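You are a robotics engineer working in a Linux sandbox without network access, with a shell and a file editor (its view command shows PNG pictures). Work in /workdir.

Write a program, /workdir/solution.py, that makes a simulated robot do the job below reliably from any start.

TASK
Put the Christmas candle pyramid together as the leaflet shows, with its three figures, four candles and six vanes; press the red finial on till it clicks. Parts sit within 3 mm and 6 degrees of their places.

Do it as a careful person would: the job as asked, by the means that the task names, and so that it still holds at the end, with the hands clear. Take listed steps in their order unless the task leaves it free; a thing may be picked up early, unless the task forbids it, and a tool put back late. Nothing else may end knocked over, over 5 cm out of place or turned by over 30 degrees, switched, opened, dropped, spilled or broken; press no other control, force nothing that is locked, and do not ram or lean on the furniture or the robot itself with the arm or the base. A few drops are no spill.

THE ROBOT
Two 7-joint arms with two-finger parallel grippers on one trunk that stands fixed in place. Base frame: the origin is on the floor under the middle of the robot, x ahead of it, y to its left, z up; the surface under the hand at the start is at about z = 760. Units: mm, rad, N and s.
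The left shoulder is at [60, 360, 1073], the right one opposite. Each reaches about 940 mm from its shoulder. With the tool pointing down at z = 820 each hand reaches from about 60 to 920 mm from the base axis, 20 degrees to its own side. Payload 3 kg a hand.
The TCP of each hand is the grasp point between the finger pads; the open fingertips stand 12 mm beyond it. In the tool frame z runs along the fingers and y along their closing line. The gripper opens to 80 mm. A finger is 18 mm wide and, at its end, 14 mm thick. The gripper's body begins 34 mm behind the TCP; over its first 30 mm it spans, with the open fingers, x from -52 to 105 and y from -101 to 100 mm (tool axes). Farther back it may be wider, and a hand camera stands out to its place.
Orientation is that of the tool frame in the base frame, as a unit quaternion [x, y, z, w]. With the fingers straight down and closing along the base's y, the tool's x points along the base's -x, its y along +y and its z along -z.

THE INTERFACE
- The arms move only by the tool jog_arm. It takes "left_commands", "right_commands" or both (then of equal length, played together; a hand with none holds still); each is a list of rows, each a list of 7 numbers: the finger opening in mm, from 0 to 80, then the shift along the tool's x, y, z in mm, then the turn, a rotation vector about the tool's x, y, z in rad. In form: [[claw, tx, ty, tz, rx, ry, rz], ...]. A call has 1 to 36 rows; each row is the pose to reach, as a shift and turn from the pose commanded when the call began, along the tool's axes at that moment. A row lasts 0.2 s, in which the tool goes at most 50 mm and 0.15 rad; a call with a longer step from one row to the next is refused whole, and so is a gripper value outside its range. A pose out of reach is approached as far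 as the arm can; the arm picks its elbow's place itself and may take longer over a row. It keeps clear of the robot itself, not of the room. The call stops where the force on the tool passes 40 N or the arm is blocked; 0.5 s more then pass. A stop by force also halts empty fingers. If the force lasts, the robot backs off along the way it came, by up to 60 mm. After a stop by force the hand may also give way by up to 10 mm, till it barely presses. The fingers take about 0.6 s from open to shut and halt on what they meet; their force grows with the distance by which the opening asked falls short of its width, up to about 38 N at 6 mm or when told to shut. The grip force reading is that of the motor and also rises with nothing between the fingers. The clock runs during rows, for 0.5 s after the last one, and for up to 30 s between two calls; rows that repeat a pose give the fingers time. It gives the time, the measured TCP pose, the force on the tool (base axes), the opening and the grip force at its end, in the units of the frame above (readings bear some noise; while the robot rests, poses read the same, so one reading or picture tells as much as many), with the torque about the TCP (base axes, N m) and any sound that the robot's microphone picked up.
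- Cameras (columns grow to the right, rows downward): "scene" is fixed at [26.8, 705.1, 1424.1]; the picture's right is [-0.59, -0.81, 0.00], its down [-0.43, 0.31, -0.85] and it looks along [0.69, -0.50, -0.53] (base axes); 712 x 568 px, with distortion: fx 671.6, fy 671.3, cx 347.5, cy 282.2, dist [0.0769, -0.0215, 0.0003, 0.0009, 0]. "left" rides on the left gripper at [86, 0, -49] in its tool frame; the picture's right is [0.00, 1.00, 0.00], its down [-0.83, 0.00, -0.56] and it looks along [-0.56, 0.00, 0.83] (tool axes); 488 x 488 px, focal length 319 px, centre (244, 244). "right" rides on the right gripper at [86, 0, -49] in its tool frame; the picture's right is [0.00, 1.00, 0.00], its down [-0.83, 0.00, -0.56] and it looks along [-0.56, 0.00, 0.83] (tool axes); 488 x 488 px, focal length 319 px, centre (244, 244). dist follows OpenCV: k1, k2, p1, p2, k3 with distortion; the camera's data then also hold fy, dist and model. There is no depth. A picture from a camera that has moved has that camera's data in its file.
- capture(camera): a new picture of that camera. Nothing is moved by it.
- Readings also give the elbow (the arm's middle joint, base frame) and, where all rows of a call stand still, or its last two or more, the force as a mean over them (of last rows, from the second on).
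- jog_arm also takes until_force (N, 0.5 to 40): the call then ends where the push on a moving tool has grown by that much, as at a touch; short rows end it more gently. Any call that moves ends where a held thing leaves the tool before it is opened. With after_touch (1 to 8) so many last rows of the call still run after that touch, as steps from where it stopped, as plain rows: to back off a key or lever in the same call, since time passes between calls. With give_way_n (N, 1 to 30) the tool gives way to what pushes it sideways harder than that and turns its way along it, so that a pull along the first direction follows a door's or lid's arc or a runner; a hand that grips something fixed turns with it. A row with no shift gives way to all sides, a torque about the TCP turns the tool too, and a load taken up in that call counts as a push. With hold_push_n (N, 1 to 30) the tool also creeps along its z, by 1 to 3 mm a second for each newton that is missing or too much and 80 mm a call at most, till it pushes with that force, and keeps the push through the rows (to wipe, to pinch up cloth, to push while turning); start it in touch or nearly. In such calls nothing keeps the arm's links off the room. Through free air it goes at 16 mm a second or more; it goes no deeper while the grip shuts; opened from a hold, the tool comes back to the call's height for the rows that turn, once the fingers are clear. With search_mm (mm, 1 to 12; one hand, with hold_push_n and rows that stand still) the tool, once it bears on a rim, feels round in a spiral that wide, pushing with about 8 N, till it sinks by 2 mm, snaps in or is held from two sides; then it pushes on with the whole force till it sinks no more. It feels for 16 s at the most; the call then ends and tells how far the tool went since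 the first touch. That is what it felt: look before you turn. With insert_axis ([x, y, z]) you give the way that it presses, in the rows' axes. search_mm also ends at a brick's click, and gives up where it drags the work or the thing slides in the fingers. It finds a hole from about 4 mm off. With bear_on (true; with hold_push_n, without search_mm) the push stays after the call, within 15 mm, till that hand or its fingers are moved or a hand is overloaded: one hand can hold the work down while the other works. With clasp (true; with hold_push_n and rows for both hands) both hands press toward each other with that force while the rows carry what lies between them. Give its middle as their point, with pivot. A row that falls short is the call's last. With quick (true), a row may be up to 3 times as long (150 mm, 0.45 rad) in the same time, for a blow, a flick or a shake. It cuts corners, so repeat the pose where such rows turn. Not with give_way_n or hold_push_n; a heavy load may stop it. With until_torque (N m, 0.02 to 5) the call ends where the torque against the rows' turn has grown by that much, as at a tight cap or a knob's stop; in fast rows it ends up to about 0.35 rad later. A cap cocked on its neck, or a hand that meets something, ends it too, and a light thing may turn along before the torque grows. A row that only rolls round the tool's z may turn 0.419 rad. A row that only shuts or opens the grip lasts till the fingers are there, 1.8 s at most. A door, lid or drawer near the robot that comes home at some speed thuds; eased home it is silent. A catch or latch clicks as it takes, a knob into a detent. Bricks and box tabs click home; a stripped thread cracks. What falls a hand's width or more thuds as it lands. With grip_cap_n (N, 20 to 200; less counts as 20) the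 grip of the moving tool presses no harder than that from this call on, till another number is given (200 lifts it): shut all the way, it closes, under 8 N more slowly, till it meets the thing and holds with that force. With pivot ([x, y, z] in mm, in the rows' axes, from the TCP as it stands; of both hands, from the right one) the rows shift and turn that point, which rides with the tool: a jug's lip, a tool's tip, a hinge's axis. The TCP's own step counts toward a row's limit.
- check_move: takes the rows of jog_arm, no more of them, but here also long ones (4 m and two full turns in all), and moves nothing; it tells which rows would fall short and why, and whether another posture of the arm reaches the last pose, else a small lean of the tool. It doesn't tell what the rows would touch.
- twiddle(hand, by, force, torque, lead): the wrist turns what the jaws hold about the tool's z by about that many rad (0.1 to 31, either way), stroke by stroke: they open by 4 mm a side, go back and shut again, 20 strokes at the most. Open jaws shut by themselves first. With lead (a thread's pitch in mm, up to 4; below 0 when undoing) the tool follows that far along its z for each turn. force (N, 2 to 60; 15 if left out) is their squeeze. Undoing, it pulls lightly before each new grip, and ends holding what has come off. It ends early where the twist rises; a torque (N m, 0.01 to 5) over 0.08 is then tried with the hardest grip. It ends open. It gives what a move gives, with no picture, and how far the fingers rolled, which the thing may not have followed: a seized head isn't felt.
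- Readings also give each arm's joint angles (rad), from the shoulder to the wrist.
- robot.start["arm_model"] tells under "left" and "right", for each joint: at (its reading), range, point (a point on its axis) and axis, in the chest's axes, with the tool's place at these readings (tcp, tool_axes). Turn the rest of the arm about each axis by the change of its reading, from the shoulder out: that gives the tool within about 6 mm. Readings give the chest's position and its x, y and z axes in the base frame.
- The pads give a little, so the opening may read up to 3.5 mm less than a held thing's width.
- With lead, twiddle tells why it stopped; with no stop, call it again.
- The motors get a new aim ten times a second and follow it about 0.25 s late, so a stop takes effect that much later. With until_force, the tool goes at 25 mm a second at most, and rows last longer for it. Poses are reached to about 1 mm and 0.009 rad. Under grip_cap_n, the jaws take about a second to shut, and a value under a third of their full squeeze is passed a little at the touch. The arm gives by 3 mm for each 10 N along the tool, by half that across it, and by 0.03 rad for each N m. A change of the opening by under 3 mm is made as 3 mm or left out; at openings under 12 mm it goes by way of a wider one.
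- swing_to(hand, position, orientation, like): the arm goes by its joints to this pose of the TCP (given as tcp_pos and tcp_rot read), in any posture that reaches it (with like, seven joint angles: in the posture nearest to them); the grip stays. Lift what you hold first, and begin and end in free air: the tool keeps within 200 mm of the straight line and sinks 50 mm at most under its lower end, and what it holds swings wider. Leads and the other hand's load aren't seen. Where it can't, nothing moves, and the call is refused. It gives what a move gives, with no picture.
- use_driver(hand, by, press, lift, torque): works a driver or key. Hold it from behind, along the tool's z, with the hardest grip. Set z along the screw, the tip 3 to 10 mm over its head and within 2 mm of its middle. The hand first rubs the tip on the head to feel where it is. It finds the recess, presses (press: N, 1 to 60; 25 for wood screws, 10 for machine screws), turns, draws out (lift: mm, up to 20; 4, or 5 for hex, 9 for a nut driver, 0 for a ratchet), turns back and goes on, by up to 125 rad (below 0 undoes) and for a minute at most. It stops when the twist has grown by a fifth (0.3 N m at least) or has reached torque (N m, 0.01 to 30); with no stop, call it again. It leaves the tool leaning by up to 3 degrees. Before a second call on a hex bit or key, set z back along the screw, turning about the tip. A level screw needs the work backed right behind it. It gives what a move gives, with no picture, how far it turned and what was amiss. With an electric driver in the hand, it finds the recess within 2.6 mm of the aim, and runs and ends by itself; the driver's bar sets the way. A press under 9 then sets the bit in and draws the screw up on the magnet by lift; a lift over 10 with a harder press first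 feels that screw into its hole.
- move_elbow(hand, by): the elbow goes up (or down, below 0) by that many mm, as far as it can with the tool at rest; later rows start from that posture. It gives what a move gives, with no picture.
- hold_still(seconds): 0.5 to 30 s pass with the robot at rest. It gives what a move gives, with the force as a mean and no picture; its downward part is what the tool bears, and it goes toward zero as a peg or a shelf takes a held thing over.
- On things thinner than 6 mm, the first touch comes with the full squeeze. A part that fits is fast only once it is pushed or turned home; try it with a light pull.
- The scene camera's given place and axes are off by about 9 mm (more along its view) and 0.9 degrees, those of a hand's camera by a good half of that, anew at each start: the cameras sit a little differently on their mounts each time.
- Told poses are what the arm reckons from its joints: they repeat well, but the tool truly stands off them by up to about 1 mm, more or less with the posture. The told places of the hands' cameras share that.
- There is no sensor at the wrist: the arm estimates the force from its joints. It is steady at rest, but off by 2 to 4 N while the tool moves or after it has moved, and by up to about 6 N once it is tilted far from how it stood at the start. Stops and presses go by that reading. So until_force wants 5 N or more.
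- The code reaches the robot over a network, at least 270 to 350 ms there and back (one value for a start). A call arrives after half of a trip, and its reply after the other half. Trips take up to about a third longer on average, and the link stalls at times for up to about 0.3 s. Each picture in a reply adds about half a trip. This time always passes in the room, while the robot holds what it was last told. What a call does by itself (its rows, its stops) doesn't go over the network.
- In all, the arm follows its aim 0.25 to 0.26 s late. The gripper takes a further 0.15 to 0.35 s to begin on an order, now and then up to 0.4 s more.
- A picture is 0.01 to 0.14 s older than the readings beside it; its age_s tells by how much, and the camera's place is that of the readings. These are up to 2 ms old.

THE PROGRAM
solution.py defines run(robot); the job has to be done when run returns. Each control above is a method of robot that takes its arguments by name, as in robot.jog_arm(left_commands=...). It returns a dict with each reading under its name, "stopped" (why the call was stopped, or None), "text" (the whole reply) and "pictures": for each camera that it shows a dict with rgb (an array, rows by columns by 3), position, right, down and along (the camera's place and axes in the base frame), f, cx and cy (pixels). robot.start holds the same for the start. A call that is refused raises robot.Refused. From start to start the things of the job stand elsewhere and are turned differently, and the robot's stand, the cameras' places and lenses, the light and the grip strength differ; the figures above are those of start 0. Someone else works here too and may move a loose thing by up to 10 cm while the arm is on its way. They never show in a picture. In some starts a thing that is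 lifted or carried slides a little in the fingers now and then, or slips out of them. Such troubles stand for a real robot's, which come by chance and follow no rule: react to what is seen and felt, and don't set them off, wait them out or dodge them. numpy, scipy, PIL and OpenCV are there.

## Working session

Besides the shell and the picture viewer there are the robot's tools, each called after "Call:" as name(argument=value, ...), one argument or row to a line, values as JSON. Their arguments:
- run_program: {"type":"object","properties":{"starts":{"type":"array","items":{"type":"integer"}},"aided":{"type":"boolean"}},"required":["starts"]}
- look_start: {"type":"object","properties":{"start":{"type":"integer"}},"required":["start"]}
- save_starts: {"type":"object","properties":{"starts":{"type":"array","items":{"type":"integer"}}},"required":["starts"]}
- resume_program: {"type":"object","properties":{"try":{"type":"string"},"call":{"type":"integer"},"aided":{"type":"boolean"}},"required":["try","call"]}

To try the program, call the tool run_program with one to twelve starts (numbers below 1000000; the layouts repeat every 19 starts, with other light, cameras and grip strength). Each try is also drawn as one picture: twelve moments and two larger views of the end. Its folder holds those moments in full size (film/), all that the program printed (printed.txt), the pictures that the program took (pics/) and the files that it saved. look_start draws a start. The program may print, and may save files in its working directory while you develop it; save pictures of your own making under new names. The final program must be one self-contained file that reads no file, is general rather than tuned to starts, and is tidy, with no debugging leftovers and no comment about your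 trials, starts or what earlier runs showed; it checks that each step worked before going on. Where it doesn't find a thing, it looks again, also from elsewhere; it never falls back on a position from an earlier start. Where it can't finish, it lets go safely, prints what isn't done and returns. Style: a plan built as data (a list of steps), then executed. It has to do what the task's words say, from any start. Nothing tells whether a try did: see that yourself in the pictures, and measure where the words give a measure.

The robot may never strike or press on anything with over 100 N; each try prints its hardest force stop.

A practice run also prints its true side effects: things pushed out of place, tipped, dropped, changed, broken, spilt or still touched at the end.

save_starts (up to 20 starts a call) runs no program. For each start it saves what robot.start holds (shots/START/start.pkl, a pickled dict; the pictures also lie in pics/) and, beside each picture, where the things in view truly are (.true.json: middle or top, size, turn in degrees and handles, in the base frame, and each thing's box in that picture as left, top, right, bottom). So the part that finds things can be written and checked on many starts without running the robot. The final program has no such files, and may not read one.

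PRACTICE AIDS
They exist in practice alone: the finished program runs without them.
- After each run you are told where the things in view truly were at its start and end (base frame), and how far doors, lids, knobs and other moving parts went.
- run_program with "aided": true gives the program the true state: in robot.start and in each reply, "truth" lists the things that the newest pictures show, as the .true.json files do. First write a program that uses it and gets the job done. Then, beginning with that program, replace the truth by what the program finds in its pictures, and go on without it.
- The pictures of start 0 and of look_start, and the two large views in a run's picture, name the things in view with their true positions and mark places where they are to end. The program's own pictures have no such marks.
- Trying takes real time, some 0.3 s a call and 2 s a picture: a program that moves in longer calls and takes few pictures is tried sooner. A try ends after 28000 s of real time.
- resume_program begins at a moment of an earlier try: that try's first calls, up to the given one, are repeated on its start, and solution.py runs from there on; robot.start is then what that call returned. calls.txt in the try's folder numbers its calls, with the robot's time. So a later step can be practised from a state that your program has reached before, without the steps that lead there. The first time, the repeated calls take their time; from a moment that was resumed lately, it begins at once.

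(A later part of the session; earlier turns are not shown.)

```bash
cd /workdir && cat src/a_geom.py src/c_parts.py
```

```text
import contextlib
import functools
import heapq
import itertools

import cv2
import numpy as np
from scipy.spatial import ConvexHull, cKDTree
from scipy.spatial.transform import Rotation

# ---------------------------------------------------------------- poses (4 x 4, mm; angles in degrees)

UP = np.array([0.0, 0.0, 1.0])


def shift(x=0.0, y=0.0, z=0.0):
    pose = np.eye(4)
    pose[:3, 3] = x, y, z
    return pose


def turn(axis, degrees):
    pose = np.eye(4)
    i, j = {'x': (1, 2), 'y': (2, 0), 'z': (0, 1)}[axis]
    c, s = np.cos(np.radians(degrees)), np.sin(np.radians(degrees))
    pose[i, i], pose[i, j], pose[j, i], pose[j, j] = c, -s, s, c
    return pose


def pose_of(rotation, position):
    pose = np.eye(4)
    pose[:3, :3], pose[:3, 3] = rotation, position
    return pose


def from_vector(vector):
    """The pose for a shift and a rotation vector (rad)."""
    return pose_of(cv2.Rodrigues(np.array(vector[3:], float))[0], vector[:3])


def to_vector(pose):
    return np.r_[pose[:3, 3], Rotation.from_matrix(pose[:3, :3]).as_rotvec()]


def inv(pose):
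    return pose_of(pose[:3, :3].T, -pose[:3, :3].T @ pose[:3, 3])


def apply(pose, points):
    points = np.asarray(points, float)
    return (pose[:3, :3] @ points.reshape(-1, 3).T + pose[:3, 3:]).T.reshape(points.shape)


def unit(vectors):
    return vectors / np.maximum(np.linalg.norm(vectors, axis=-1, keepdims=True), 1e-9)


def yaw_of(pose):
    return np.degrees(np.arctan2(pose[1, 0], pose[0, 0]))


def tilt_of(pose):
    return np.degrees(np.arccos(np.clip(pose[2, 2], -1, 1)))


def angle_between(a, b):
    return np.degrees(np.arccos(np.clip((np.sum(a[:3, :3] * b[:3, :3]) - 1) / 2, -1, 1)))


def distance(a, b):
    return np.linalg.norm(a[:3, 3] - b[:3, 3])


# ---------------------------------------------------------------- shapes

class Shape:
    """A rigid thing: its edges, to match with pictures, and convex solids, to hide things and keep clear of.

    An edge is a row of its two ends, the normals of its two faces and whether it is a crease."""

    def __init__(self, edges=(), solids=()):
        self.edges = np.array(edges, float).reshape(-1, 13)
        self.solids = [np.array(solid, float) for solid in solids]
        self._planes = None

    def __add__(self, other):
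        return Shape(np.vstack([self.edges, other.edges]), self.solids + other.solids)

    def at(self, pose):
        e, rotation = self.edges, pose[:3, :3].T
        edges = np.c_[apply(pose, e[:, :3]), apply(pose, e[:, 3:6]), e[:, 6:9] @ rotation, e[:, 9:12] @ rotation,
                      e[:, 12]]
        return Shape(edges, [apply(pose, solid) for solid in self.solids])

    def copies(self, poses):
        return sum((self.at(pose) for pose in poses), Shape())

    def _prepare(self):
        if self._planes is None:
            groups = [np.unique(ConvexHull(solid).equations.round(5), axis=0) for solid in self.solids]
            self._planes = np.vstack(groups)
            self._starts = np.cumsum([0] + [len(group) for group in groups[:-1]])
            self.corners = np.vstack(self.solids)
            self.low, self.high = self.corners.min(0), self.corners.max(0)
            self.middle, self.radius = (self.low + self.high) / 2, np.linalg.norm(self.high - self.low) / 2
        return self

    def hides(self, eye, points, grow):
        """Which of the points does the shape, grown by so many mm, hide from the eye?"""
        self._prepare()
        hidden = np.zeros(len(points), bool)
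        rays = points - eye
        along = np.clip((rays @ (self.middle - eye)) / (rays * rays).sum(1), 0, 1)
        near = np.linalg.norm(eye + along[:, None] * rays - self.middle, axis=1) < self.radius + 2
        if near.any():
            rate = rays[near] @ self._planes[:, :3].T
            cut = (grow - self._planes[:, :3] @ eye - self._planes[:, 3]) / np.where(rate == 0, 1e-9, rate)
            enter = np.maximum.reduceat(np.where(rate < 0, cut, 0), self._starts, axis=1)
            leave = np.minimum.reduceat(np.where(rate >= 0, cut, 1), self._starts, axis=1)
            hidden[near] = (enter < np.minimum(leave, 1)).any(1)
        return hidden

    def gap(self, points, reach=np.inf):
        """About how far each point is from the shape, below 0 inside; beyond the reach only roughly."""
        self._prepare()
        x, y, z = (np.abs(points[:, k] - self.middle[k]) - (self.high[k] - self.middle[k]) for k in range(3))
        gaps = np.maximum(np.maximum(x, y), z)
        near = gaps < reach
        if near.any():
            heights = self._planes[:, :3] @ points[near].T + self._planes[:, 3:]
            gaps[near] = np.min([group.max(0) for group in np.split(heights, self._starts[1:])], axis=0)
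        return gaps

    @functools.lru_cache(maxsize=200)
    def skin(self, spacing):
        """Points all over the surface, about so far apart."""
        corners, others = [], []
        for solid in self.solids:
            corners.append(solid)
            for triangle in solid[ConvexHull(solid).simplices]:
                steps = int(2 * np.ptp(triangle, axis=0).max() / spacing) + 1
                i, j = np.tril_indices(steps + 1)
                others.append(np.c_[steps - i, i - j, j] @ triangle / steps)
        points = np.vstack(corners + others)
        points = points[np.sort(np.unique(np.round(points / spacing), axis=0, return_index=True)[1])]
        return points[self.gap(points) > -0.5]


def circle(radius, sides=32):
    angles = 2 * np.pi * np.arange(sides) / sides
    return radius * np.c_[np.cos(angles), np.sin(angles)]


def rectangle(length, width, corner=0.0):
    signs = [(1, 1), (-1, 1), (-1, -1), (1, -1)]
    if not corner:
        return np.array(signs) * [length / 2, width / 2]
    arcs = circle(corner, 24)
    return np.array([np.multiply(sign, [length / 2 - corner, width / 2 - corner]) + arcs[(6 * k + i) % 24]
                     for k, sign in enumerate(signs) for i in range(7)])


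def at_height(outline, z):
    return np.c_[outline, np.full(len(outline), z)]


def edge_rows(start, end, normal_a, normal_b):
    normal_a, normal_b = np.broadcast_to(normal_a, start.shape), np.broadcast_to(normal_b, start.shape)
    return np.c_[start, end, normal_a, normal_b, (normal_a * normal_b).sum(1) < np.cos(np.radians(35))]


def loft(rings):
    """A body through level rings that run counter-clockwise; rings that go down again line a bore."""
    rings = np.array(rings, float)
    after = np.roll(rings, -1, axis=1)
    sides = unit(np.cross(after[1:] - rings[:-1], rings[1:] - after[:-1]))
    faces = [-UP] + list(sides) + [UP]
    edges = [edge_rows(rings[k], after[k], faces[k], faces[k + 1]) for k in range(len(rings))]
    edges += [edge_rows(rings[k], rings[k + 1], sides[k], np.roll(sides[k], 1, axis=0)) for k in range(len(sides))]
    solids = [np.vstack(rings[k:k + 2]) for k in range(len(sides)) if rings[k + 1, 0, 2] > rings[k, 0, 2]]
    return Shape(np.vstack(edges), solids)


def lathe(profile, sides=32):
    return loft([at_height(circle(radius, sides), z) for radius, z in profile])


def prism(outline, low, high):
    return loft([at_height(outline, low), at_height(outline, high)])


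def box(x0, x1, y0, y1, z0, z1):
    return prism(rectangle(x1 - x0, y1 - y0) + [(x0 + x1) / 2, (y0 + y1) / 2], z0, z1)


def hole(outline, z, facing=1):
    """The rim of a hole in a level face."""
    ring = at_height(outline, z)
    edges = edge_rows(ring, np.roll(ring, -1, axis=0), facing * UP, facing * UP)
    edges[:, 12] = 1
    return Shape(edges)


def around(count, radius, first=0.0, z=0.0):
    return [turn('z', first + 360 * k / count) @ shift(radius, 0, z) for k in range(count)]


# ---------------------------------------------------------------- the kit, each part upright in its own frame

TABLE = 760.0


class Kind:
    """A sort of thing: its shape, the colours at some of its points, how it can rest, and how it can be gripped.

    spins are the turns that leave it looking the same; heights are those over the table at which it may rest."""

    def __init__(self, name, shape, marks, rests=(np.eye(4),), spins=(np.eye(4),), grips=(), heights=(0, 10),
                 border=()):
        self.name, self.shape, self.spins, self.grips, self.heights = name, shape, list(spins), list(grips), heights
        self.marks = [(colour, np.array(points, float).reshape(-1, 3)) for colour, points in marks]
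        self.rests = [shift(0, 0, -apply(rest, shape._prepare().corners)[:, 2].min()) @ rest for rest in rests]
        self.border = border
        self.colours = {colour for colours, _ in marks for colour in colours.split()}


class Grip:
    """The tool's pose in a part's frame, the part's width between the pads, and how much the grip is disliked.

    settled is that pose once the pads have squared the part up."""

    def __init__(self, pose, width, cost=0.0, settled=None):
        self.pose, self.width, self.cost = pose, width, cost
        self.settled = pose if settled is None else settled


def pinches(frame, width, tilts, cost=0.0, turns=(0,), offsets=(0,), skews=(0,)):
    """Grips that close along the frame's y, with the pads' middle at its origin or short of it by an offset."""
    grips = []
    for yaw, tilt, offset, skew in itertools.product(turns, tilts, offsets, skews):
        tool = turn('z', yaw) @ turn('y', 180 + tilt) @ shift(0, 0, -3.5 - offset)
        grips.append(Grip(frame @ turn('x', skew) @ tool, width, cost + abs(tilt) / 60 + offset / 4 + abs(skew) / 10,
                          frame @ tool))
    return grips


class Thing:
    """A thing of some kind, on its parent (another thing or a hand) or else loose in the room.

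    Pictures may correct its pose by its slack, along and about the axes of its pivot."""

    def __init__(self, kind, pose):
        self.kind, self.shape = kind, kind.shape._prepare()
        self.put(None, pose)

    def put(self, parent, pose, pivot=None, slack=(2, 2, 0.6, 1.5, 1.5, 3)):
        pivot = shift(*apply(pose, self.shape.middle)) if pivot is None else pivot
        self.parent, self.slack = parent, slack
        self.play, self.rest = Guess(inv(parent.pose) @ pivot if parent else pivot), Guess(inv(pivot) @ pose)

    @property
    def chain(self):
        return (self.parent.chain if self.parent else []) + [self.play, self.rest]

    @property
    def pose(self):
        return chained(self.chain)

    @property
    def middle(self):
        return apply(self.pose, self.shape.middle)


def plate(outline, low, high):
    """A flat piece of which only the upper rim shows well."""
    return Shape([], prism(outline, low, high).solids) + hole(outline, high)


def mirrored(half):
    return np.array([(x, -y) for x, y in half] + half[::-1], float)


def ring_of(count, radius, first=0.0, z=0.0):
    return [pose[:3, 3] for pose in around(count, radius, first, z)]


def axis_points(*heights):
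    return [(0, 0, z) for z in heights]


UPRIGHT, LYING, UPTURNED = np.eye(4), turn('y', 90), turn('x', 180)
ROUND = around(36, 0)
SLIGHT, STEEP = range(-40, 41, 10), range(-90, 91, 10)

CUPS = around(4, 93.5, 45, 19)
PILLAR_HOLES = around(2, 78, 0, 18)
RECESSES = around(3, 40, -90, 11)
SLOTS = around(6, 30, 0, 17)
BLADE = shift(0, 0, 11.6) @ turn('x', 30)
FOOT = lathe([(13, 0), (13, 8)], 24)
PILLAR_HALF = [(3.8, 0), (5, 1.2), (5, 11), (10, 11), (10, 22), (6.6, 27), (7.8, 36), (7.8, 62), (7, 72)]
BEAR_SIDE = np.array([(-13.2, 8), (-7.5, 8), (-6.3, 15), (2.3, 15), (3.2, 8), (8.3, 8), (9, 19.5), (16.5, 21.3),
                      (17.5, 23.5), (11.5, 31), (3.8, 32), (-10.5, 31), (-15, 27), (-15.8, 18.5)])
BEAR_BODY = Shape(prism(BEAR_SIDE, -6, 6).edges, [prism(BEAR_SIDE[piece], -6, 6).solids[0] for piece in (
    [0, 1, 2, 13], [3, 4, 5, 6], [2, 3, 6, 9, 10, 11, 12, 13], [6, 7, 8, 9])])
BOARD = turn('y', 27.8)

MAT = Kind('mat', plate(rectangle(269.6, 319.8, 16.2), 0, 10),
           [('grey', at_height(np.vstack([rectangle(250, 300), rectangle(258, 120), rectangle(100, 308)]), 10))],
           spins=around(2, 0), heights=(0,))
LEAFLET = Kind('leaflet', box(0, 3, -210.5, 210.5, 0, 297).at(BOARD),
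               [('grey white', apply(BOARD, [(0, y, 7) for y in (0, -205, -100, 100, 205)]
                                    + [(0, y, z) for y in (-206, 206) for z in (50, 100)]))], heights=(0,),
               border=[(-6, y, 0) for y in (-150, -75, 0, 75, 150)] + [(2, y, 5) for y in (-222, 222)])
PIN_RACK = Kind('pin rack', prism(rectangle(30.3, 304), 0, 13.5),
                [('pale', [(x, y, 13.5) for x in (-11, 11) for y in range(-148, 149, 37)])],
                spins=around(2, 0), heights=(10,))
VANE_RACK = Kind('vane rack', prism(rectangle(28, 301), 0, 15.5),
                 [('brown', [(x, y, 15.5) for x in (-10, 10) for y in (-146, -102, -51, 0, 51, 102, 146)])],
                 spins=around(2, 0), heights=(10,))
BASE = Kind('base', plate(circle(115, 96), 0, 18) + hole(circle(5.3), 0).copies(PILLAR_HOLES)
            + lathe([(16.1, 18), (16.1, 22), (7.3, 22), (6.3, 21), (6.3, 18)])
            + lathe([(16.9, -1), (16.9, 0), (10.5, 0), (10.5, 14), (8.6, 14), (7.4, 12.8), (7.4, 0)]).copies(CUPS),
            [('brass', ring_of(4, 11, 0, 21)), ('brass', ring_of(4, 105, 45, 21) + ring_of(4, 82, 45, 21)),
             ('dark', ring_of(2, 78, 0, 18))], spins=around(2, 0), heights=(0,))
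TURNTABLE = Kind('turntable', lathe([(60.1, 0), (60.1, 11)], 64) + hole(circle(13.45), 0).copies(RECESSES)
                 + lathe([(11.5, 11), (11.5, 30), (7.4, 30), (6.4, 29), (6.4, 11)]) + hole(circle(6.4), 0, -1),
                 [('dark', axis_points(29)), ('white', ring_of(12, 56, 0, 11))], spins=around(3, 0),
                 grips=pinches(shift(0, 0, 22), 23, SLIGHT, turns=range(0, 120, 15)))
SPINDLE = Kind('spindle', lathe([(4.8, 0), (6, 1.2), (6, 172), (4, 172), (4, 207), (3, 208)], 24),
               [('brass', axis_points(100, 20, 45, 70, 130, 165, 185, 204))], [UPRIGHT, LYING], ROUND,
               pinches(shift(0, 0, 183), 8, SLIGHT) + pinches(shift(0, 0, 155), 12, STEEP)
               + pinches(shift(0, 0, 100), 12, STEEP, 0.5))
SPRUCE = Kind('spruce', FOOT + lathe([(14.1, 13), (9.7, 29), (12.1, 29), (7, 44), (9.1, 44), (0.7, 66)], 24),
              [('green', axis_points(32, 46, 58) + ring_of(4, 9, 0, 19))], [UPRIGHT, turn('y', 92)], ROUND,
              pinches(shift(0, 0, 32), 23.5, STEEP) + pinches(shift(0, 0, 17.5), 27.5, STEEP, 0.5))
BEAR = Kind('bear', FOOT + BEAR_BODY.at(turn('x', 90)),
            [('brown', [(x, 0, z) for x, z in ((-3, 22), (-10, 26), (6, 26), (14, 24))]),
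             ('brown table', [(x, 0, 29) for x in (0, -10, 9)]),
             ('pale', [(x, y, 6) for x in (0, -5, 5) for y in (-10, 10)]),
             ('pale', [(x, y, 6) for x in (0, -5, 5) for y in (-10, 10)])],
            [UPRIGHT, turn('x', 105), turn('x', -105)],
            grips=pinches(shift(-2, 0, 23), 12, STEEP, turns=(0, 180))
            + pinches(shift(0.9, 0, 24), 33.2, range(-60, 61, 10), 1.0, turns=(90, 270))
            + pinches(shift(0, 0, 3) @ turn('z', 90), 26, range(60, 301, 15), 0.5, turns=(0, 180)))
PILLAR = Kind('pillar', lathe(PILLAR_HALF + [(9, 76)] + [(radius, 152 - z) for radius, z in PILLAR_HALF[::-1]], 24),
              [('pale', axis_points(76, 18, 45, 105, 135, 148))], [UPRIGHT, LYING],
              ROUND + [spin @ shift(0, 0, 152) @ UPTURNED for spin in ROUND],
              pinches(shift(0, 0, 135.5), 20, SLIGHT) + pinches(shift(0, 0, 103), 15.5, STEEP), heights=(0, 13))
BEAM = Kind('beam', prism(rectangle(188.5, 28, 12), 0, 12) + sum(
    (hole(circle(6.6), z, facing) + hole(circle(5.4), z, facing).copies(around(2, 78))
     for z, facing in ((12, 1), (0, -1))), Shape()),
    [('dark', [(x, 0, 12) for x in (0, -78, 78)]),
     ('brown', [(x, y, 12) for x in (-88, -55, -20, 20, 55, 88) for y in (-8, 8)])],
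    spins=around(2, 0) + [spin @ shift(0, 0, 12) @ UPTURNED for spin in around(2, 0)], heights=(0, 5, 10),
    grips=sum((pinches(shift(x, 0, 11), 28, SLIGHT, abs(x) / 50) for x in range(-60, 61, 15)), []))
CANDLE = Kind('candle', lathe([(7, 0), (7, 68), (2, 75)], 24) + Shape([], box(-1, 1, -1, 1, 75, 83).solids),
              [('red', axis_points(40, 17, 28, 55, 70))], [UPRIGHT, LYING], ROUND,
              pinches(shift(0, 0, 58), 14, STEEP, offsets=(0, 4)) + pinches(shift(0, 0, 34), 14, STEEP, 0.5))
HUB = Kind('hub', lathe([(42.1, 0), (42.1, 17)], 48) + lathe([(10, 17), (10, 26)]) + hole(circle(4.2), 26)
           + hole(circle(4.2), 0, -1) + hole(rectangle(12.4, 6.5), 0).copies(SLOTS),
           [('dark', ring_of(6, 30, 0, 17)), ('brown', ring_of(6, 37, 30, 17) + ring_of(6, 18, 0, 17))],
           spins=around(6, 0), heights=(0, 5, 10),
           grips=pinches(shift(0, 0, 28), 20, SLIGHT, turns=range(0, 60, 15))
           + pinches(shift(30, 0, 8.5) @ turn('x', 90) @ turn('y', 90), 17, (-30, 0, 30), 2.0, turns=(0, 180)))
VANE = Kind('vane', box(-7.7, 10.8, -5.95, 5.95, 0, 18.1) + box(-5.85, 5.85, -2.9, 2.9, -14.7, 0)
            + prism(mirrored([(10.8, 5.5), (63.5, 18.4), (69.5, 18.15), (74.5, 14.4), (78.4, 9.5), (81.4, 3)]),
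                    -0.95, 0.95).at(BLADE),
            [('pale', [(1.5, 0, 12), (-5, 0, 15), (-4, 0, 3), (0, 0, -11)]),
             ('pale', apply(BLADE, [(25, 0, 0), (45, -9, 0), (45, 9, 0), (65, -13, 0), (65, 13, 0), (77, 0, 0)]))],
            [UPRIGHT] + [turn('y', -8) @ turn('x', roll) for roll in (90, -90)] + [turn('x', 160), turn('x', -30)],
            grips=pinches(shift(0.5, 0, 11.5), 11.9, STEEP, turns=(0, 180))
            + sum((pinches(shift(0, 0, 1.7) @ turn('x', roll), 32.8, range(-50, 51, 10), turns=(0, 180),
                           offsets=(3.5, 5.5), skews=(-15, 0, 15)) for roll in (90, -90)), [])
            + pinches(BLADE @ shift(48) @ turn('x', 90) @ turn('y', 90), 1.9, (0,), turns=(0, 180))
            + pinches(BLADE @ shift(58) @ turn('x', 90) @ turn('y', 90), 1.9, range(-120, 121, 15), 0.5, (0, 180)))
FINIAL = Kind('finial', lathe([(9.45, 0), (9.45, 20), (4.5, 28), (1, 36)], 24) + hole(circle(4), 0, -1),
              [('red', axis_points(12, 22, 30) + ring_of(4, 6, 0, 4))], [LYING, UPRIGHT], ROUND,
              pinches(shift(0, 0, 15), 18.9, range(-60, 61, 10))
              + sum((pinches(shift(0, 0, z) @ turn('y', side), 18.9, range(-50, 51, 10), 0.5, offsets=(1.5,))
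                     for z in (-2, 8) for side in (90, -90)), []))
```

```bash
cd /workdir && cat src/e_arm.py src/f_room.py
```

```text
# ---------------------------------------------------------------- an arm: its joints, its hand and its camera

SHOULDER = np.array([60.0, -360.0, 1073.0])
LOWEST = np.array([-2.862, -1.728, -2.862, 0.105, -2.862, -0.576, -3.648])
HIGHEST = np.array([2.862, 1.728, 2.862, 3.037, 2.862, 3.124, 2.077])
STRETCHED = 719.0
DOWN = turn('y', 180)
CAMERA = shift(86, 0, -49) @ turn('y', -34.17) @ turn('z', 90)


def mirror(side):
    """The left arm is reckoned as the mirror image of the right one."""
    return np.array([1, -1 if side == 'left' else 1, 1, 1.0])


def links(side, joints):
    """The tool's pose at these joint angles, and balls round the arm (their centres and radii)."""
    q, flip = np.degrees(joints), mirror(side)
    elbow = shift(*SHOULDER) @ turn('z', q[0]) @ turn('y', q[1]) @ turn('z', q[2]) @ shift(82.5, 0, 316)
    wrist = elbow @ turn('y', q[3]) @ shift(-82.5, 0, 384) @ turn('z', q[4])
    flange = wrist @ turn('y', q[5]) @ shift(-88)
    balls = [(elbow, (0, -35, 0), 75), (elbow, (0, 35, 0), 75), (wrist, (0, 0, -290), 65), (wrist, (0, 0, -200), 70),
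             (wrist, (0, -55, -110), 55), (wrist, (0, 55, -110), 55), (wrist, (0, -65, 0), 62), (wrist, (0, 65, 0), 62),
             (wrist, (0, 0, 0), 62), (flange, (30, 0, 0), 55), (flange, (0, 0, -15), 55), (flange, (0, 0, 35), 50)]
    centres = np.array([apply(pose, point) for pose, point, _ in balls]) * flip[:3]
    return (flange @ shift(0, 0, 207) @ turn('z', q[6])) * np.outer(flip, flip), centres, np.array([b[2] for b in balls])


def within_reach(side, tools):
    """A first, rough check of many tool poses at once."""
    return np.linalg.norm(tools[:, :3, 3] - 207 * tools[:, :3, 2] - SHOULDER * mirror(side)[:3], axis=1) < STRETCHED + 88


def postures(side, tools, near=None, samples=72):
    """For each tool pose the easiest joint angles, or those nearest to the given ones, and their cost (inf if none)."""
    tools = np.reshape(tools, (-1, 1, 4, 4)) * np.outer(mirror(side), mirror(side))
    rolls = np.linspace(LOWEST[6], HIGHEST[6], samples) if near is None else near[6] + np.linspace(-0.9, 0.9, 121)
    q7, branch = np.tile(rolls, 2), np.repeat([1.0, -1.0], len(rolls))

    def mix(angle, a, b):
        return np.cos(angle)[..., None] * a + np.sin(angle)[..., None] * b

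    def dot(a, b):
        return (a * b).sum(-1)

    x7, y7, z6, tcp = (tools[..., :3, k] for k in range(4))
    x6, y6 = mix(q7, x7, -y7), mix(q7, y7, x7)
    wrist = tcp - 207 * z6 + 88 * x6 - SHOULDER
    span, upper, lower = np.linalg.norm(wrist, axis=-1), np.hypot(82.5, 316), np.hypot(82.5, 384)
    with np.errstate(invalid='ignore', divide='ignore'):
        q4 = (np.arccos((span ** 2 - upper ** 2 - lower ** 2) / (2 * upper * lower))
              + np.arctan2(82.5, 316) + np.arctan2(82.5, 384))
        across, onward = -82.5 + 82.5 * np.cos(q4) - 316 * np.sin(q4), 384 + 82.5 * np.sin(q4) + 316 * np.cos(q4)
        a, b = dot(wrist, z6), -dot(wrist, x6)
        q6 = np.arctan2(b, a) + branch * np.arccos(onward / np.hypot(a, b))
        z4 = mix(q6, z6, -x6)
        x4 = (wrist - onward[..., None] * z4) / across[..., None]
        y4, x3, z3 = np.cross(z4, x4), mix(q4, x4, z4), mix(q4, z4, -x4)
        q1, q2 = np.arctan2(z3[..., 1], z3[..., 0]), np.arccos(np.clip(z3[..., 2], -1, 1))
        q3, back = np.arctan2(y4[..., 2], -x3[..., 2]), np.abs(q1) > np.pi / 2
        joints = np.stack([q1 - back * np.pi * np.sign(q1), np.where(back, -q2, q2), q3 - back * np.pi * np.sign(q3), q4,
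                           np.arctan2(-dot(y6, x4), dot(y6, y4)), q6, q7 + 0 * q6], -1)
        spare = np.minimum(joints - LOWEST, HIGHEST - joints)
        elbow = SHOULDER + 316 * z3 + 82.5 * x3
        cost = ((0.12 / spare).sum(-1) + 12 / (STRETCHED - span) + 0.25 * joints[..., 2] ** 2
                + np.maximum(1150 - elbow[..., 2], 0) / 150 + np.maximum(elbow[..., 1] + 260, 0) / 80)
        cost = np.where((spare > 0.1).all(-1) & (span < STRETCHED - 5), cost, np.inf)
    rank = cost if near is None else np.where(np.isfinite(cost), 30 * ((joints - near) ** 2).sum(-1) + cost, np.inf)
    rows, best = np.arange(len(cost)), rank.argmin(1)
    return joints[rows, best], cost[rows, best]


def finger():
    """A finger whose pad's face lies at y = 0; only the edges of its tip are matched with pictures."""
    tip = np.vstack([rectangle(17.7, 34.2, 3.9)[:14] + (0, -5.1), [(-8.85, -5.1), (8.85, -5.1)]])
    pad = prism(tip, -14.1, 0).at(turn('x', 90))
    shank = [(x, y, z) for x in (-10.5, 10.5) for y, z in ((5, -5), (15, -5), (10, -22), (26, -22), (10, -35), (26, -35))]
    return Shape([], pad.solids + [shank]), prism(tip, -9.2, 0).at(turn('x', 90))


FINGER, PAD = finger()
PALM = Shape([], loft([at_height(rectangle(*size, 9), z)
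                       for size, z in (((62, 196), -100), ((47, 204), -72), ((40, 202), -34))]).solids)
FITTINGS = Shape([], (box(-52, -20, -15, 15, -82, -43) + box(-30, 30, -88, 88, -160, -100)
                      + box(-13, 13, -13, 13, -13, 13).at(shift(91, 0, -65) @ turn('y', -34))
                      + lathe([(45, -170), (45, -100)], 16)).solids
                 + [[(x, y, z + dz) for x, z in ((20, -94), (88, -68)) for dz in (-5, 5) for y in (-5, 5)]])
KNUCKLES = np.array([(x, y, z) for x, z in ((-20, -34), (20, -34), (-31, -100), (31, -100)) for y in (-100, -35, 35, 100)]
                    + [(-52, 0, -43), (-52, 0, -82), (109, 0, -68), (95, 0, -47), (-45, 0, -170), (45, 0, -170)], float)


def finger_poses(opening):
    return [turn('z', angle) @ shift(0, opening / 2) for angle in (0, 180)]


@functools.lru_cache(maxsize=None)
def hand_shape(opening):
    return FINGER.copies(finger_poses(opening)) + PALM + FITTINGS


@functools.lru_cache(maxsize=None)
def hand_points(opening, coarse=False):
    """Points over the hand, and the distance that each has to keep from things."""
    fingers = np.vstack([apply(pose, FINGER.skin(8 if coarse else 3.5)) for pose in finger_poses(opening)])
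    palm = np.vstack([shape.skin(16 if coarse else 8) for shape in (PALM, FITTINGS)])
    return np.vstack([fingers, palm]), np.r_[np.where(fingers[:, 2] > -6, 0.6, 1.5), np.full(len(palm), 3.5)]


class Trouble(Exception):
    """A step did not go as it should."""


class Lost(Trouble):
    """A thing is not where it was thought to be."""

    def __init__(self, thing):
        super().__init__(f'the {thing.kind.name} is not where it was')
        self.thing = thing


class Arm:
    """One arm. What it holds has it as its parent.

    told is the tool's pose as the arm reckons it, and aim what it was last asked for in that reckoning. The true
    pose differs by a lasting bias and by the error that pictures have shown since the last swing."""

    def __init__(self, robot, side):
        self.robot, self.side = robot, side
        self.mount, self.bias, self.cast = Guess(CAMERA), Guess(np.eye(4)), np.zeros(3)
        self.opening, self.held = 80.0, None
        self.note(robot.start, np.eye(4))
        self.aim, self.lag, self.offsets = self.told, np.eye(4), []

    @property
    def pose(self):
        return chained(self.chain)

    @property
    def error(self):
        return self.chain[0].pose @ inv(self.told)

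    def reckoned(self, pose):
        return self.lag @ inv(self.error) @ pose @ inv(self.bias.pose)

    def note(self, reply, error):
        def read(name):
            return np.array(reply[f'{self.side}_{name}'], float)

        self.told = pose_of(Rotation.from_quat(read('tcp_rot')).as_matrix(), read('tcp_pos'))
        self.chain, self.reply = [Guess(error @ self.told), self.bias], reply
        self.joints, self.force, self.width = read('joint angles'), read('force'), float(read('grip_width'))

    def call(self, control, **arguments):
        try:
            return getattr(self.robot, control)(**arguments)
        except self.robot.Refused as refusal:
            raise Trouble(f'{control} was refused: {refusal}') from refusal

    def jog(self, aims, **options):
        """Runs through the aims, one a row; tells whether it was stopped on the way."""
        for first in range(0, len(aims), 36):
            part = aims[first:first + 36]
            rows = [[float(self.opening)] + to_vector(inv(self.aim) @ aim).tolist() for aim in part]
            self.note(self.call('jog_arm', **{f'{self.side}_commands': rows}, **options), self.error)
            self.aim = part[-1]
            if self.reply['stopped'] or distance(self.aim, self.told) > 12:
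                self.aim = self.told
                self.check_load()
                return True
        return False

    def check_load(self):
        if self.held and 'left the tool' in str(self.reply['stopped']):
            raise Lost(self.held)

    def go(self, *legs, opening=None, **options):
        """Sets the opening, then goes straight along legs, each a pose and the mm a row; tells whether it was stopped."""
        aims = [self.aim] * (1 if opening in (None, self.opening) else 2)
        self.opening = self.opening if opening is None else opening
        for pose, step in legs:
            start = aims[-1]
            whole = to_vector(inv(start) @ self.reckoned(pose))
            count = int(max(np.linalg.norm(whole[:3]) / step, np.linalg.norm(whole[3:]) / min(0.12, step / 100))) + 1
            aims += [start @ from_vector(whole * k / count) for k in range(1, count + 1)]
        return self.jog(aims[1:], **options)

    def line(self, *legs, **options):
        """Goes along a way on which it should meet nothing."""
        if self.go(*legs, **options):
            raise Trouble(f'the {self.side} hand was stopped: {self.reply["stopped"]}')

    def swing(self, joints, pose):
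        tool, self.lag = pose @ inv(self.bias.pose), np.eye(4)
        self.note(self.call('swing_to', hand=self.side, position=tool[:3, 3].tolist(), like=joints.tolist(),
                            orientation=Rotation.from_matrix(tool[:3, :3]).as_quat().tolist()), np.eye(4))
        self.aim = tool if distance(tool, self.told) < 5 else self.told
        self.check_load()
        if self.aim is not tool or self.reply['stopped']:
            raise Trouble(f'the {self.side} arm did not arrive: {self.reply["stopped"]}')

    def picture(self):
        """Takes a picture, which also tells the tool's pose more finely than the readings do."""
        data, error = self.call('capture', camera=self.side)['pictures'][self.side], self.error
        axes = Rotation.from_matrix(np.c_[data['right'], data['down'], data['along']]).as_matrix()
        camera = pose_of(axes, data['position'])
        self.offsets.append((inv(self.told @ CAMERA) @ camera)[2, 3])
        self.told = camera @ inv(CAMERA @ shift(0, 0, np.mean(self.offsets[:8])))
        self.chain[0].pose = error @ self.told
        return Picture(data, self.chain + [self.mount], cast=self.cast)


# ---------------------------------------------------------------- getting about without touching anything

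MARGIN = 22.0
TABLE_TOP = box(530, 1500, -900, 900, TABLE - 60, TABLE)
BEYOND = box(1040, 1500, -900, 900, TABLE, TABLE + 320)
UNSEEN = box(530, 1500, -900, 900, TABLE, TABLE + 100) + box(810, 1500, -900, 900, TABLE, TABLE + 230)
VIEW_GRID = np.array(list(itertools.product(range(0, 360, 15), (10, 22, 34, 46, 58, 72), (135, 160, 190, 230, 280, 350, 450),
                                            (0, -35, 35, -75, 75, -125, 125, 180))), float)
VIEWS = np.array([turn('z', azimuth) @ turn('y', -elevation) @ shift(span) @ turn('y', -90) @ turn('z', roll - 90)
                  for azimuth, elevation, span, roll in VIEW_GRID])


@functools.lru_cache(maxsize=None)
def ball(radius):
    rings = [at_height(circle(radius * np.cos(angle), 10), radius * np.sin(angle)) for angle in np.linspace(-1.3, 1.3, 6)]
    return Shape([], [np.vstack(rings)])


def arm_bodies(side, joints, tool, opening):
    """An arm as shapes and their poses."""
    _, centres, radii = links(side, joints)
    return [(hand_shape(round(opening)), tool)] + [(ball(radius), shift(*centre)) for centre, radius in zip(centres, radii)]


class Space:
    """Bodies to keep clear of, each a shape and its pose."""

    def __init__(self, bodies):
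        self.bodies = [(shape._prepare(), pose) for shape, pose in bodies]
        poses = np.array([pose for _, pose in self.bodies])
        middles = np.einsum('bij,bj->bi', poses[:, :3], [np.r_[shape.middle, 1] for shape, _ in self.bodies])
        halves = np.einsum('bij,bj->bi', np.abs(poses[:, :3, :3]), [shape.high - shape.middle for shape, _ in self.bodies])
        self.low, self.high, self.backs = middles - halves, middles + halves, np.linalg.inv(poses)

    def gap(self, points, keep=0.0, reach=MARGIN + 8):
        """The least room between the bodies and balls of radius keep round the points, up to the reach."""
        bound = reach + np.max(keep)
        near = ((self.low < points.max(0) + bound) & (self.high > points.min(0) - bound)).all(1)
        return min([reach] + [(self.bodies[k][0].gap(apply(self.backs[k], points), bound) - keep).min()
                              for k in np.flatnonzero(near)])

    def screen(self, tools, opening, margin):
        """A first, rough check of many tool poses at once: which may keep the margin?"""
        probes = np.vstack([KNUCKLES] + [(0, side * (opening / 2 + 8), 10) for side in (-1, 1) if opening])
        points = (tools[:, :3] @ np.c_[probes, np.ones(len(probes))].T).transpose(1, 0, 2)
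        lows, highs, passed = points.min(2).T - margin, points.max(2).T + margin, np.ones(len(tools), bool)
        for (shape, _), back, low, high in zip(self.bodies, self.backs, self.low, self.high):
            near = passed & ((low < highs) & (high > lows)).all(1)
            gaps = shape.gap(apply(back, points[:, near].reshape(3, -1).T), margin)
            passed[near] = gaps.reshape(-1, len(probes)).min(1) >= margin
        return passed

    def hand_gap(self, tool, opening, coarse=False, reach=MARGIN + 8):
        points, keep = hand_points(round(opening), coarse)
        return self.gap(apply(tool, points), keep, reach)

    def arm_gap(self, side, joints):
        return self.gap(*links(side, joints)[1:])

    def lets_pass(self, side, joints, opening, load=None, margin=MARGIN):
        """Is the arm in free air, with the points of its load in the tool's frame?"""
        tool, centres, radii = links(side, joints)
        return (self.gap(centres, radii, margin) > margin / 2 and self.hand_gap(tool, opening, True, margin) >= margin
                and (load is None or self.gap(apply(tool, load), 0.0, margin) >= margin))

    def hides(self, eye, points):
        hidden = np.zeros(len(points), bool)
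        for (shape, _), back in zip(self.bodies, self.backs):
            hidden |= shape.hides(apply(back, eye), apply(back, points), 0.0)
        return hidden


def way_out(space, side, tool, joints, opening, load=None, least=0.0):
    """The end of a straight way from a tight place into free air, as the tool's pose and the joint angles."""
    back = unit((SHOULDER * mirror(side)[:3] - tool[:3, 3]) * (1, 1, 0))
    headings = [-tool[:3, 2], UP, unit(UP + back), back, unit(UP - tool[:3, 2])]
    for heading in headings if load is None else [UP] + headings[2:] + headings[:1]:
        gone = 0.0
        while gone < 200:
            pose = shift(*gone * heading) @ tool
            gap = min(space.hand_gap(pose, opening), MARGIN + 8 if load is None else space.gap(apply(pose, load)))
            if gap < 0 < gone:
                break
            if gap > MARGIN + 4 and gone >= least:
                (after,), (cost,) = postures(side, pose, joints)
                if cost == np.inf or np.abs(after - joints).max() > 0.8:
                    break
                if space.lets_pass(side, after, opening, load):
                    return pose, after
            gone += np.clip(gap, 4, 12)
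    return None


def route(space, side, start, goal, opening, load, margin):
    """Joint angles to swing through, in free air all the way; None if there are none."""

    def clear(a, b):
        ends = [links(side, q)[0][:3, 3] for q in (a, b)]
        count = int(np.abs(b - a) @ (30, 30, 20, 20, 10, 12, 5)) + 2
        for share in sorted(np.linspace(0, 1, count + 1)[1:-1], key=lambda share: (share * 7.3) % 1):
            joints = a + share * (b - a)
            tcp = links(side, joints)[0][:3, 3]
            if (tcp[2] < min(ends[0][2], ends[1][2]) - 40 or np.linalg.norm(tcp - np.dot((1 - share, share), ends)) > 180
                    or not space.lets_pass(side, joints, opening, load, margin)):
                return False
        return True

    nodes = [start, goal]
    for joints in (start, goal, (start + goal) / 2):
        moves = [shift(-back, 0, up) for back, up in ((0, 70), (70, 0), (70, 110), (160, 40), (150, 190))]
        found, costs = postures(side, np.array(moves) @ links(side, joints)[0], joints)
        nodes += list(found[costs < np.inf])
    nodes += list(postures(side, [shift(x, y * mirror(side)[1], z) @ DOWN for x, y, z in (
        (560, -380, 1100), (560, -100, 1120), (420, -250, 1050))])[0])
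    nodes = nodes[:2] + [joints for joints in nodes[2:] if space.lets_pass(side, joints, opening, load)]
    queue, reached = [(0.0, 0.0, (0,))], set()
    while queue:
        _, spent, path = heapq.heappop(queue)
        if path[-1] in reached or len(path) > 1 and not clear(nodes[path[-2]], nodes[path[-1]]):
            continue
        if path[-1] == 1:
            return [nodes[k] for k in path[1:]]
        reached.add(path[-1])
        for k in set(range(len(nodes))) - reached:
            cost = spent + 1 + np.linalg.norm(nodes[k] - nodes[path[-1]])
            heapq.heappush(queue, (cost + (k != 1) + np.linalg.norm(nodes[k] - goal), cost, path + (k,)))
    return None


class Bench:
    """The two arms and the things that they know of."""

    def __init__(self, robot):
        self.arms = [Arm(robot, 'left'), Arm(robot, 'right')]
        self.things, self.fixed = [], [TABLE_TOP, BEYOND, UNSEEN]

    def other(self, arm):
        return self.arms[arm is self.arms[0]]

    def all_of(self, kind):
        return [thing for thing in self.things if thing.kind is kind]

    def bodies(self, but=()):
        """What stands on the table, as shapes and their poses."""
        return [(shape, np.eye(4)) for shape in self.fixed] + [
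            (thing.shape, thing.pose) for thing in self.things if thing.parent not in self.arms and thing not in but]

    def space(self, arm, but=()):
        """All that is in an arm's way, the other arm and its load included."""
        other = self.other(arm)
        load = [(other.held.shape, other.held.pose)] if other.held and other.held not in but else []
        return Space(self.bodies(but) + load + arm_bodies(other.side, other.joints, other.pose, other.width))

    def load(self, arm):
        return arm.held and apply(inv(arm.pose) @ arm.held.pose, arm.held.shape.skin(6))

    def clear_off(self, arm):
        """Brings a hand that is close to something into free air."""
        space, load = self.space(arm), self.load(arm)
        if not space.lets_pass(arm.side, arm.joints, arm.width, load, MARGIN - 6):
            way = way_out(space, arm.side, arm.pose, arm.joints, arm.width, load)
            arm.line((way[0] if way else shift(*-15 * arm.pose[:3, 2] + 25 * UP) @ arm.pose, 5), until_force=14)

    def park(self, arm):
        tool = shift(500, -440 * mirror(arm.side)[1], 1080) @ DOWN
        if distance(tool, arm.pose) > 20:
            self.travel(arm, tool, postures(arm.side, tool)[0][0], insist=False)

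    def travel(self, arm, tool, joints, insist=True):
        """Swings to a pose in free air; if it insists, the other arm makes room where that is needed."""
        self.clear_off(arm)
        space, load = self.space(arm), self.load(arm)
        path = space.lets_pass(arm.side, joints, arm.width, load, MARGIN - 4) and route(
            space, arm.side, arm.joints, joints, arm.width, load, MARGIN - 6)
        if path:
            for via in path[:-1]:
                arm.swing(via, links(arm.side, via)[0])
            arm.swing(joints, tool)
        elif insist:
            self.park(self.other(arm))
            self.travel(arm, tool, joints, insist=False)
        else:
            raise Trouble(f'the {arm.side} arm has no free way')

    def look(self, arm):
        """Takes a picture and notes what is in it."""
        picture, other = arm.picture(), self.other(arm)
        picture.hands = [(FINGER, each.chain + [Guess(pose)]) for each in self.arms for pose in finger_poses(each.width)]
        picture.hands += [(PALM, arm.chain), (PALM, other.chain), (FITTINGS, other.chain)] + [
            (shape, [Guess(pose)]) for shape, pose in arm_bodies(other.side, other.joints, other.pose, other.width)[1:]
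            if picture.inside(picture.project(pose[:3, 3]), -150)]
        picture.covers = [(thing.shape, thing.chain) for thing in self.things]
        return picture

    def watch(self, arm, points, span, earlier=(), keep_off=(), but=(), elevation=45.0):
        """Brings a camera to where it sees the points well, from about so far and from another side than earlier cameras.

        It stays clear of the bodies in keep_off as well; the things in but don't count as being in its sight's way."""
        points = np.reshape(points, (-1, 3))
        target = points.mean(0)
        cameras = np.r_[[arm.pose @ arm.mount.pose], shift(*target) @ VIEWS]
        rays = cameras[:, :3, 3] - target
        spans, rays = np.linalg.norm(rays, axis=1), unit(rays)
        dislike = (3 * np.abs(np.log(spans / span)) + np.abs(np.degrees(np.arcsin(rays[:, 2])) - elevation) / 40
                   + np.maximum(0, 0.93 + (rays * cameras[:, :3, 2]).sum(1)) * 40
                   + sum(2.5 * (rays @ unit(camera[:3, 3] - target)) ** 4 for camera in earlier))
        space, sight = Space(self.space(arm).bodies + list(keep_off)), Space(
            self.space(arm, but).bodies[len(self.fixed):] + list(keep_off[:1]))
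        tools = cameras @ inv(arm.mount.pose)
        order = np.flatnonzero(within_reach(arm.side, tools) & space.screen(tools, arm.width, MARGIN + 3))
        order = order[np.argsort(dislike[order])[:2000]]
        joints, effort = postures(arm.side, tools[order], samples=36)
        joints[order == 0], effort[order == 0] = arm.joints, 0.0
        costs = dislike[order] + 0.5 * effort + 0.12 * np.linalg.norm(joints - arm.joints, axis=1)
        found = []
        for k in np.argsort(costs)[:400]:
            if costs[k] == np.inf or len(found) > 3 and costs[k] > min(found)[0]:
                break
            if space.lets_pass(arm.side, joints[k], arm.width, self.load(arm)):
                camera, tool = cameras[order[k]], tools[order[k]]
                seen = apply(inv(camera), points)
                hidden = (sight.hides(camera[:3, 3], points) | (np.abs(seen[:, :2]).max(1) > 0.72 * seen[:, 2])
                          | hand_shape(round(arm.width)).hides(CAMERA[:3, 3], apply(inv(tool), points), 2))
                found.append((costs[k] + 5 * hidden.mean(), k))
        for _, k in sorted(found)[:5]:
            if order[k] == 0:
                return
            if route(self.space(arm), arm.side, arm.joints, joints[k], arm.width, self.load(arm), MARGIN - 6):
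                return self.travel(arm, tools[order[k]], joints[k], insist=False)
        raise Trouble(f'the {arm.side} camera finds no place to look from')

    def look_round(self, arm, points, span, count, but=(), elevation=50.0):
        pictures = []
        for _ in range(count):
            self.watch(arm, points, span, [picture.pose for picture in pictures], but=but, elevation=elevation)
            pictures.append(self.look(arm))
        return pictures
```

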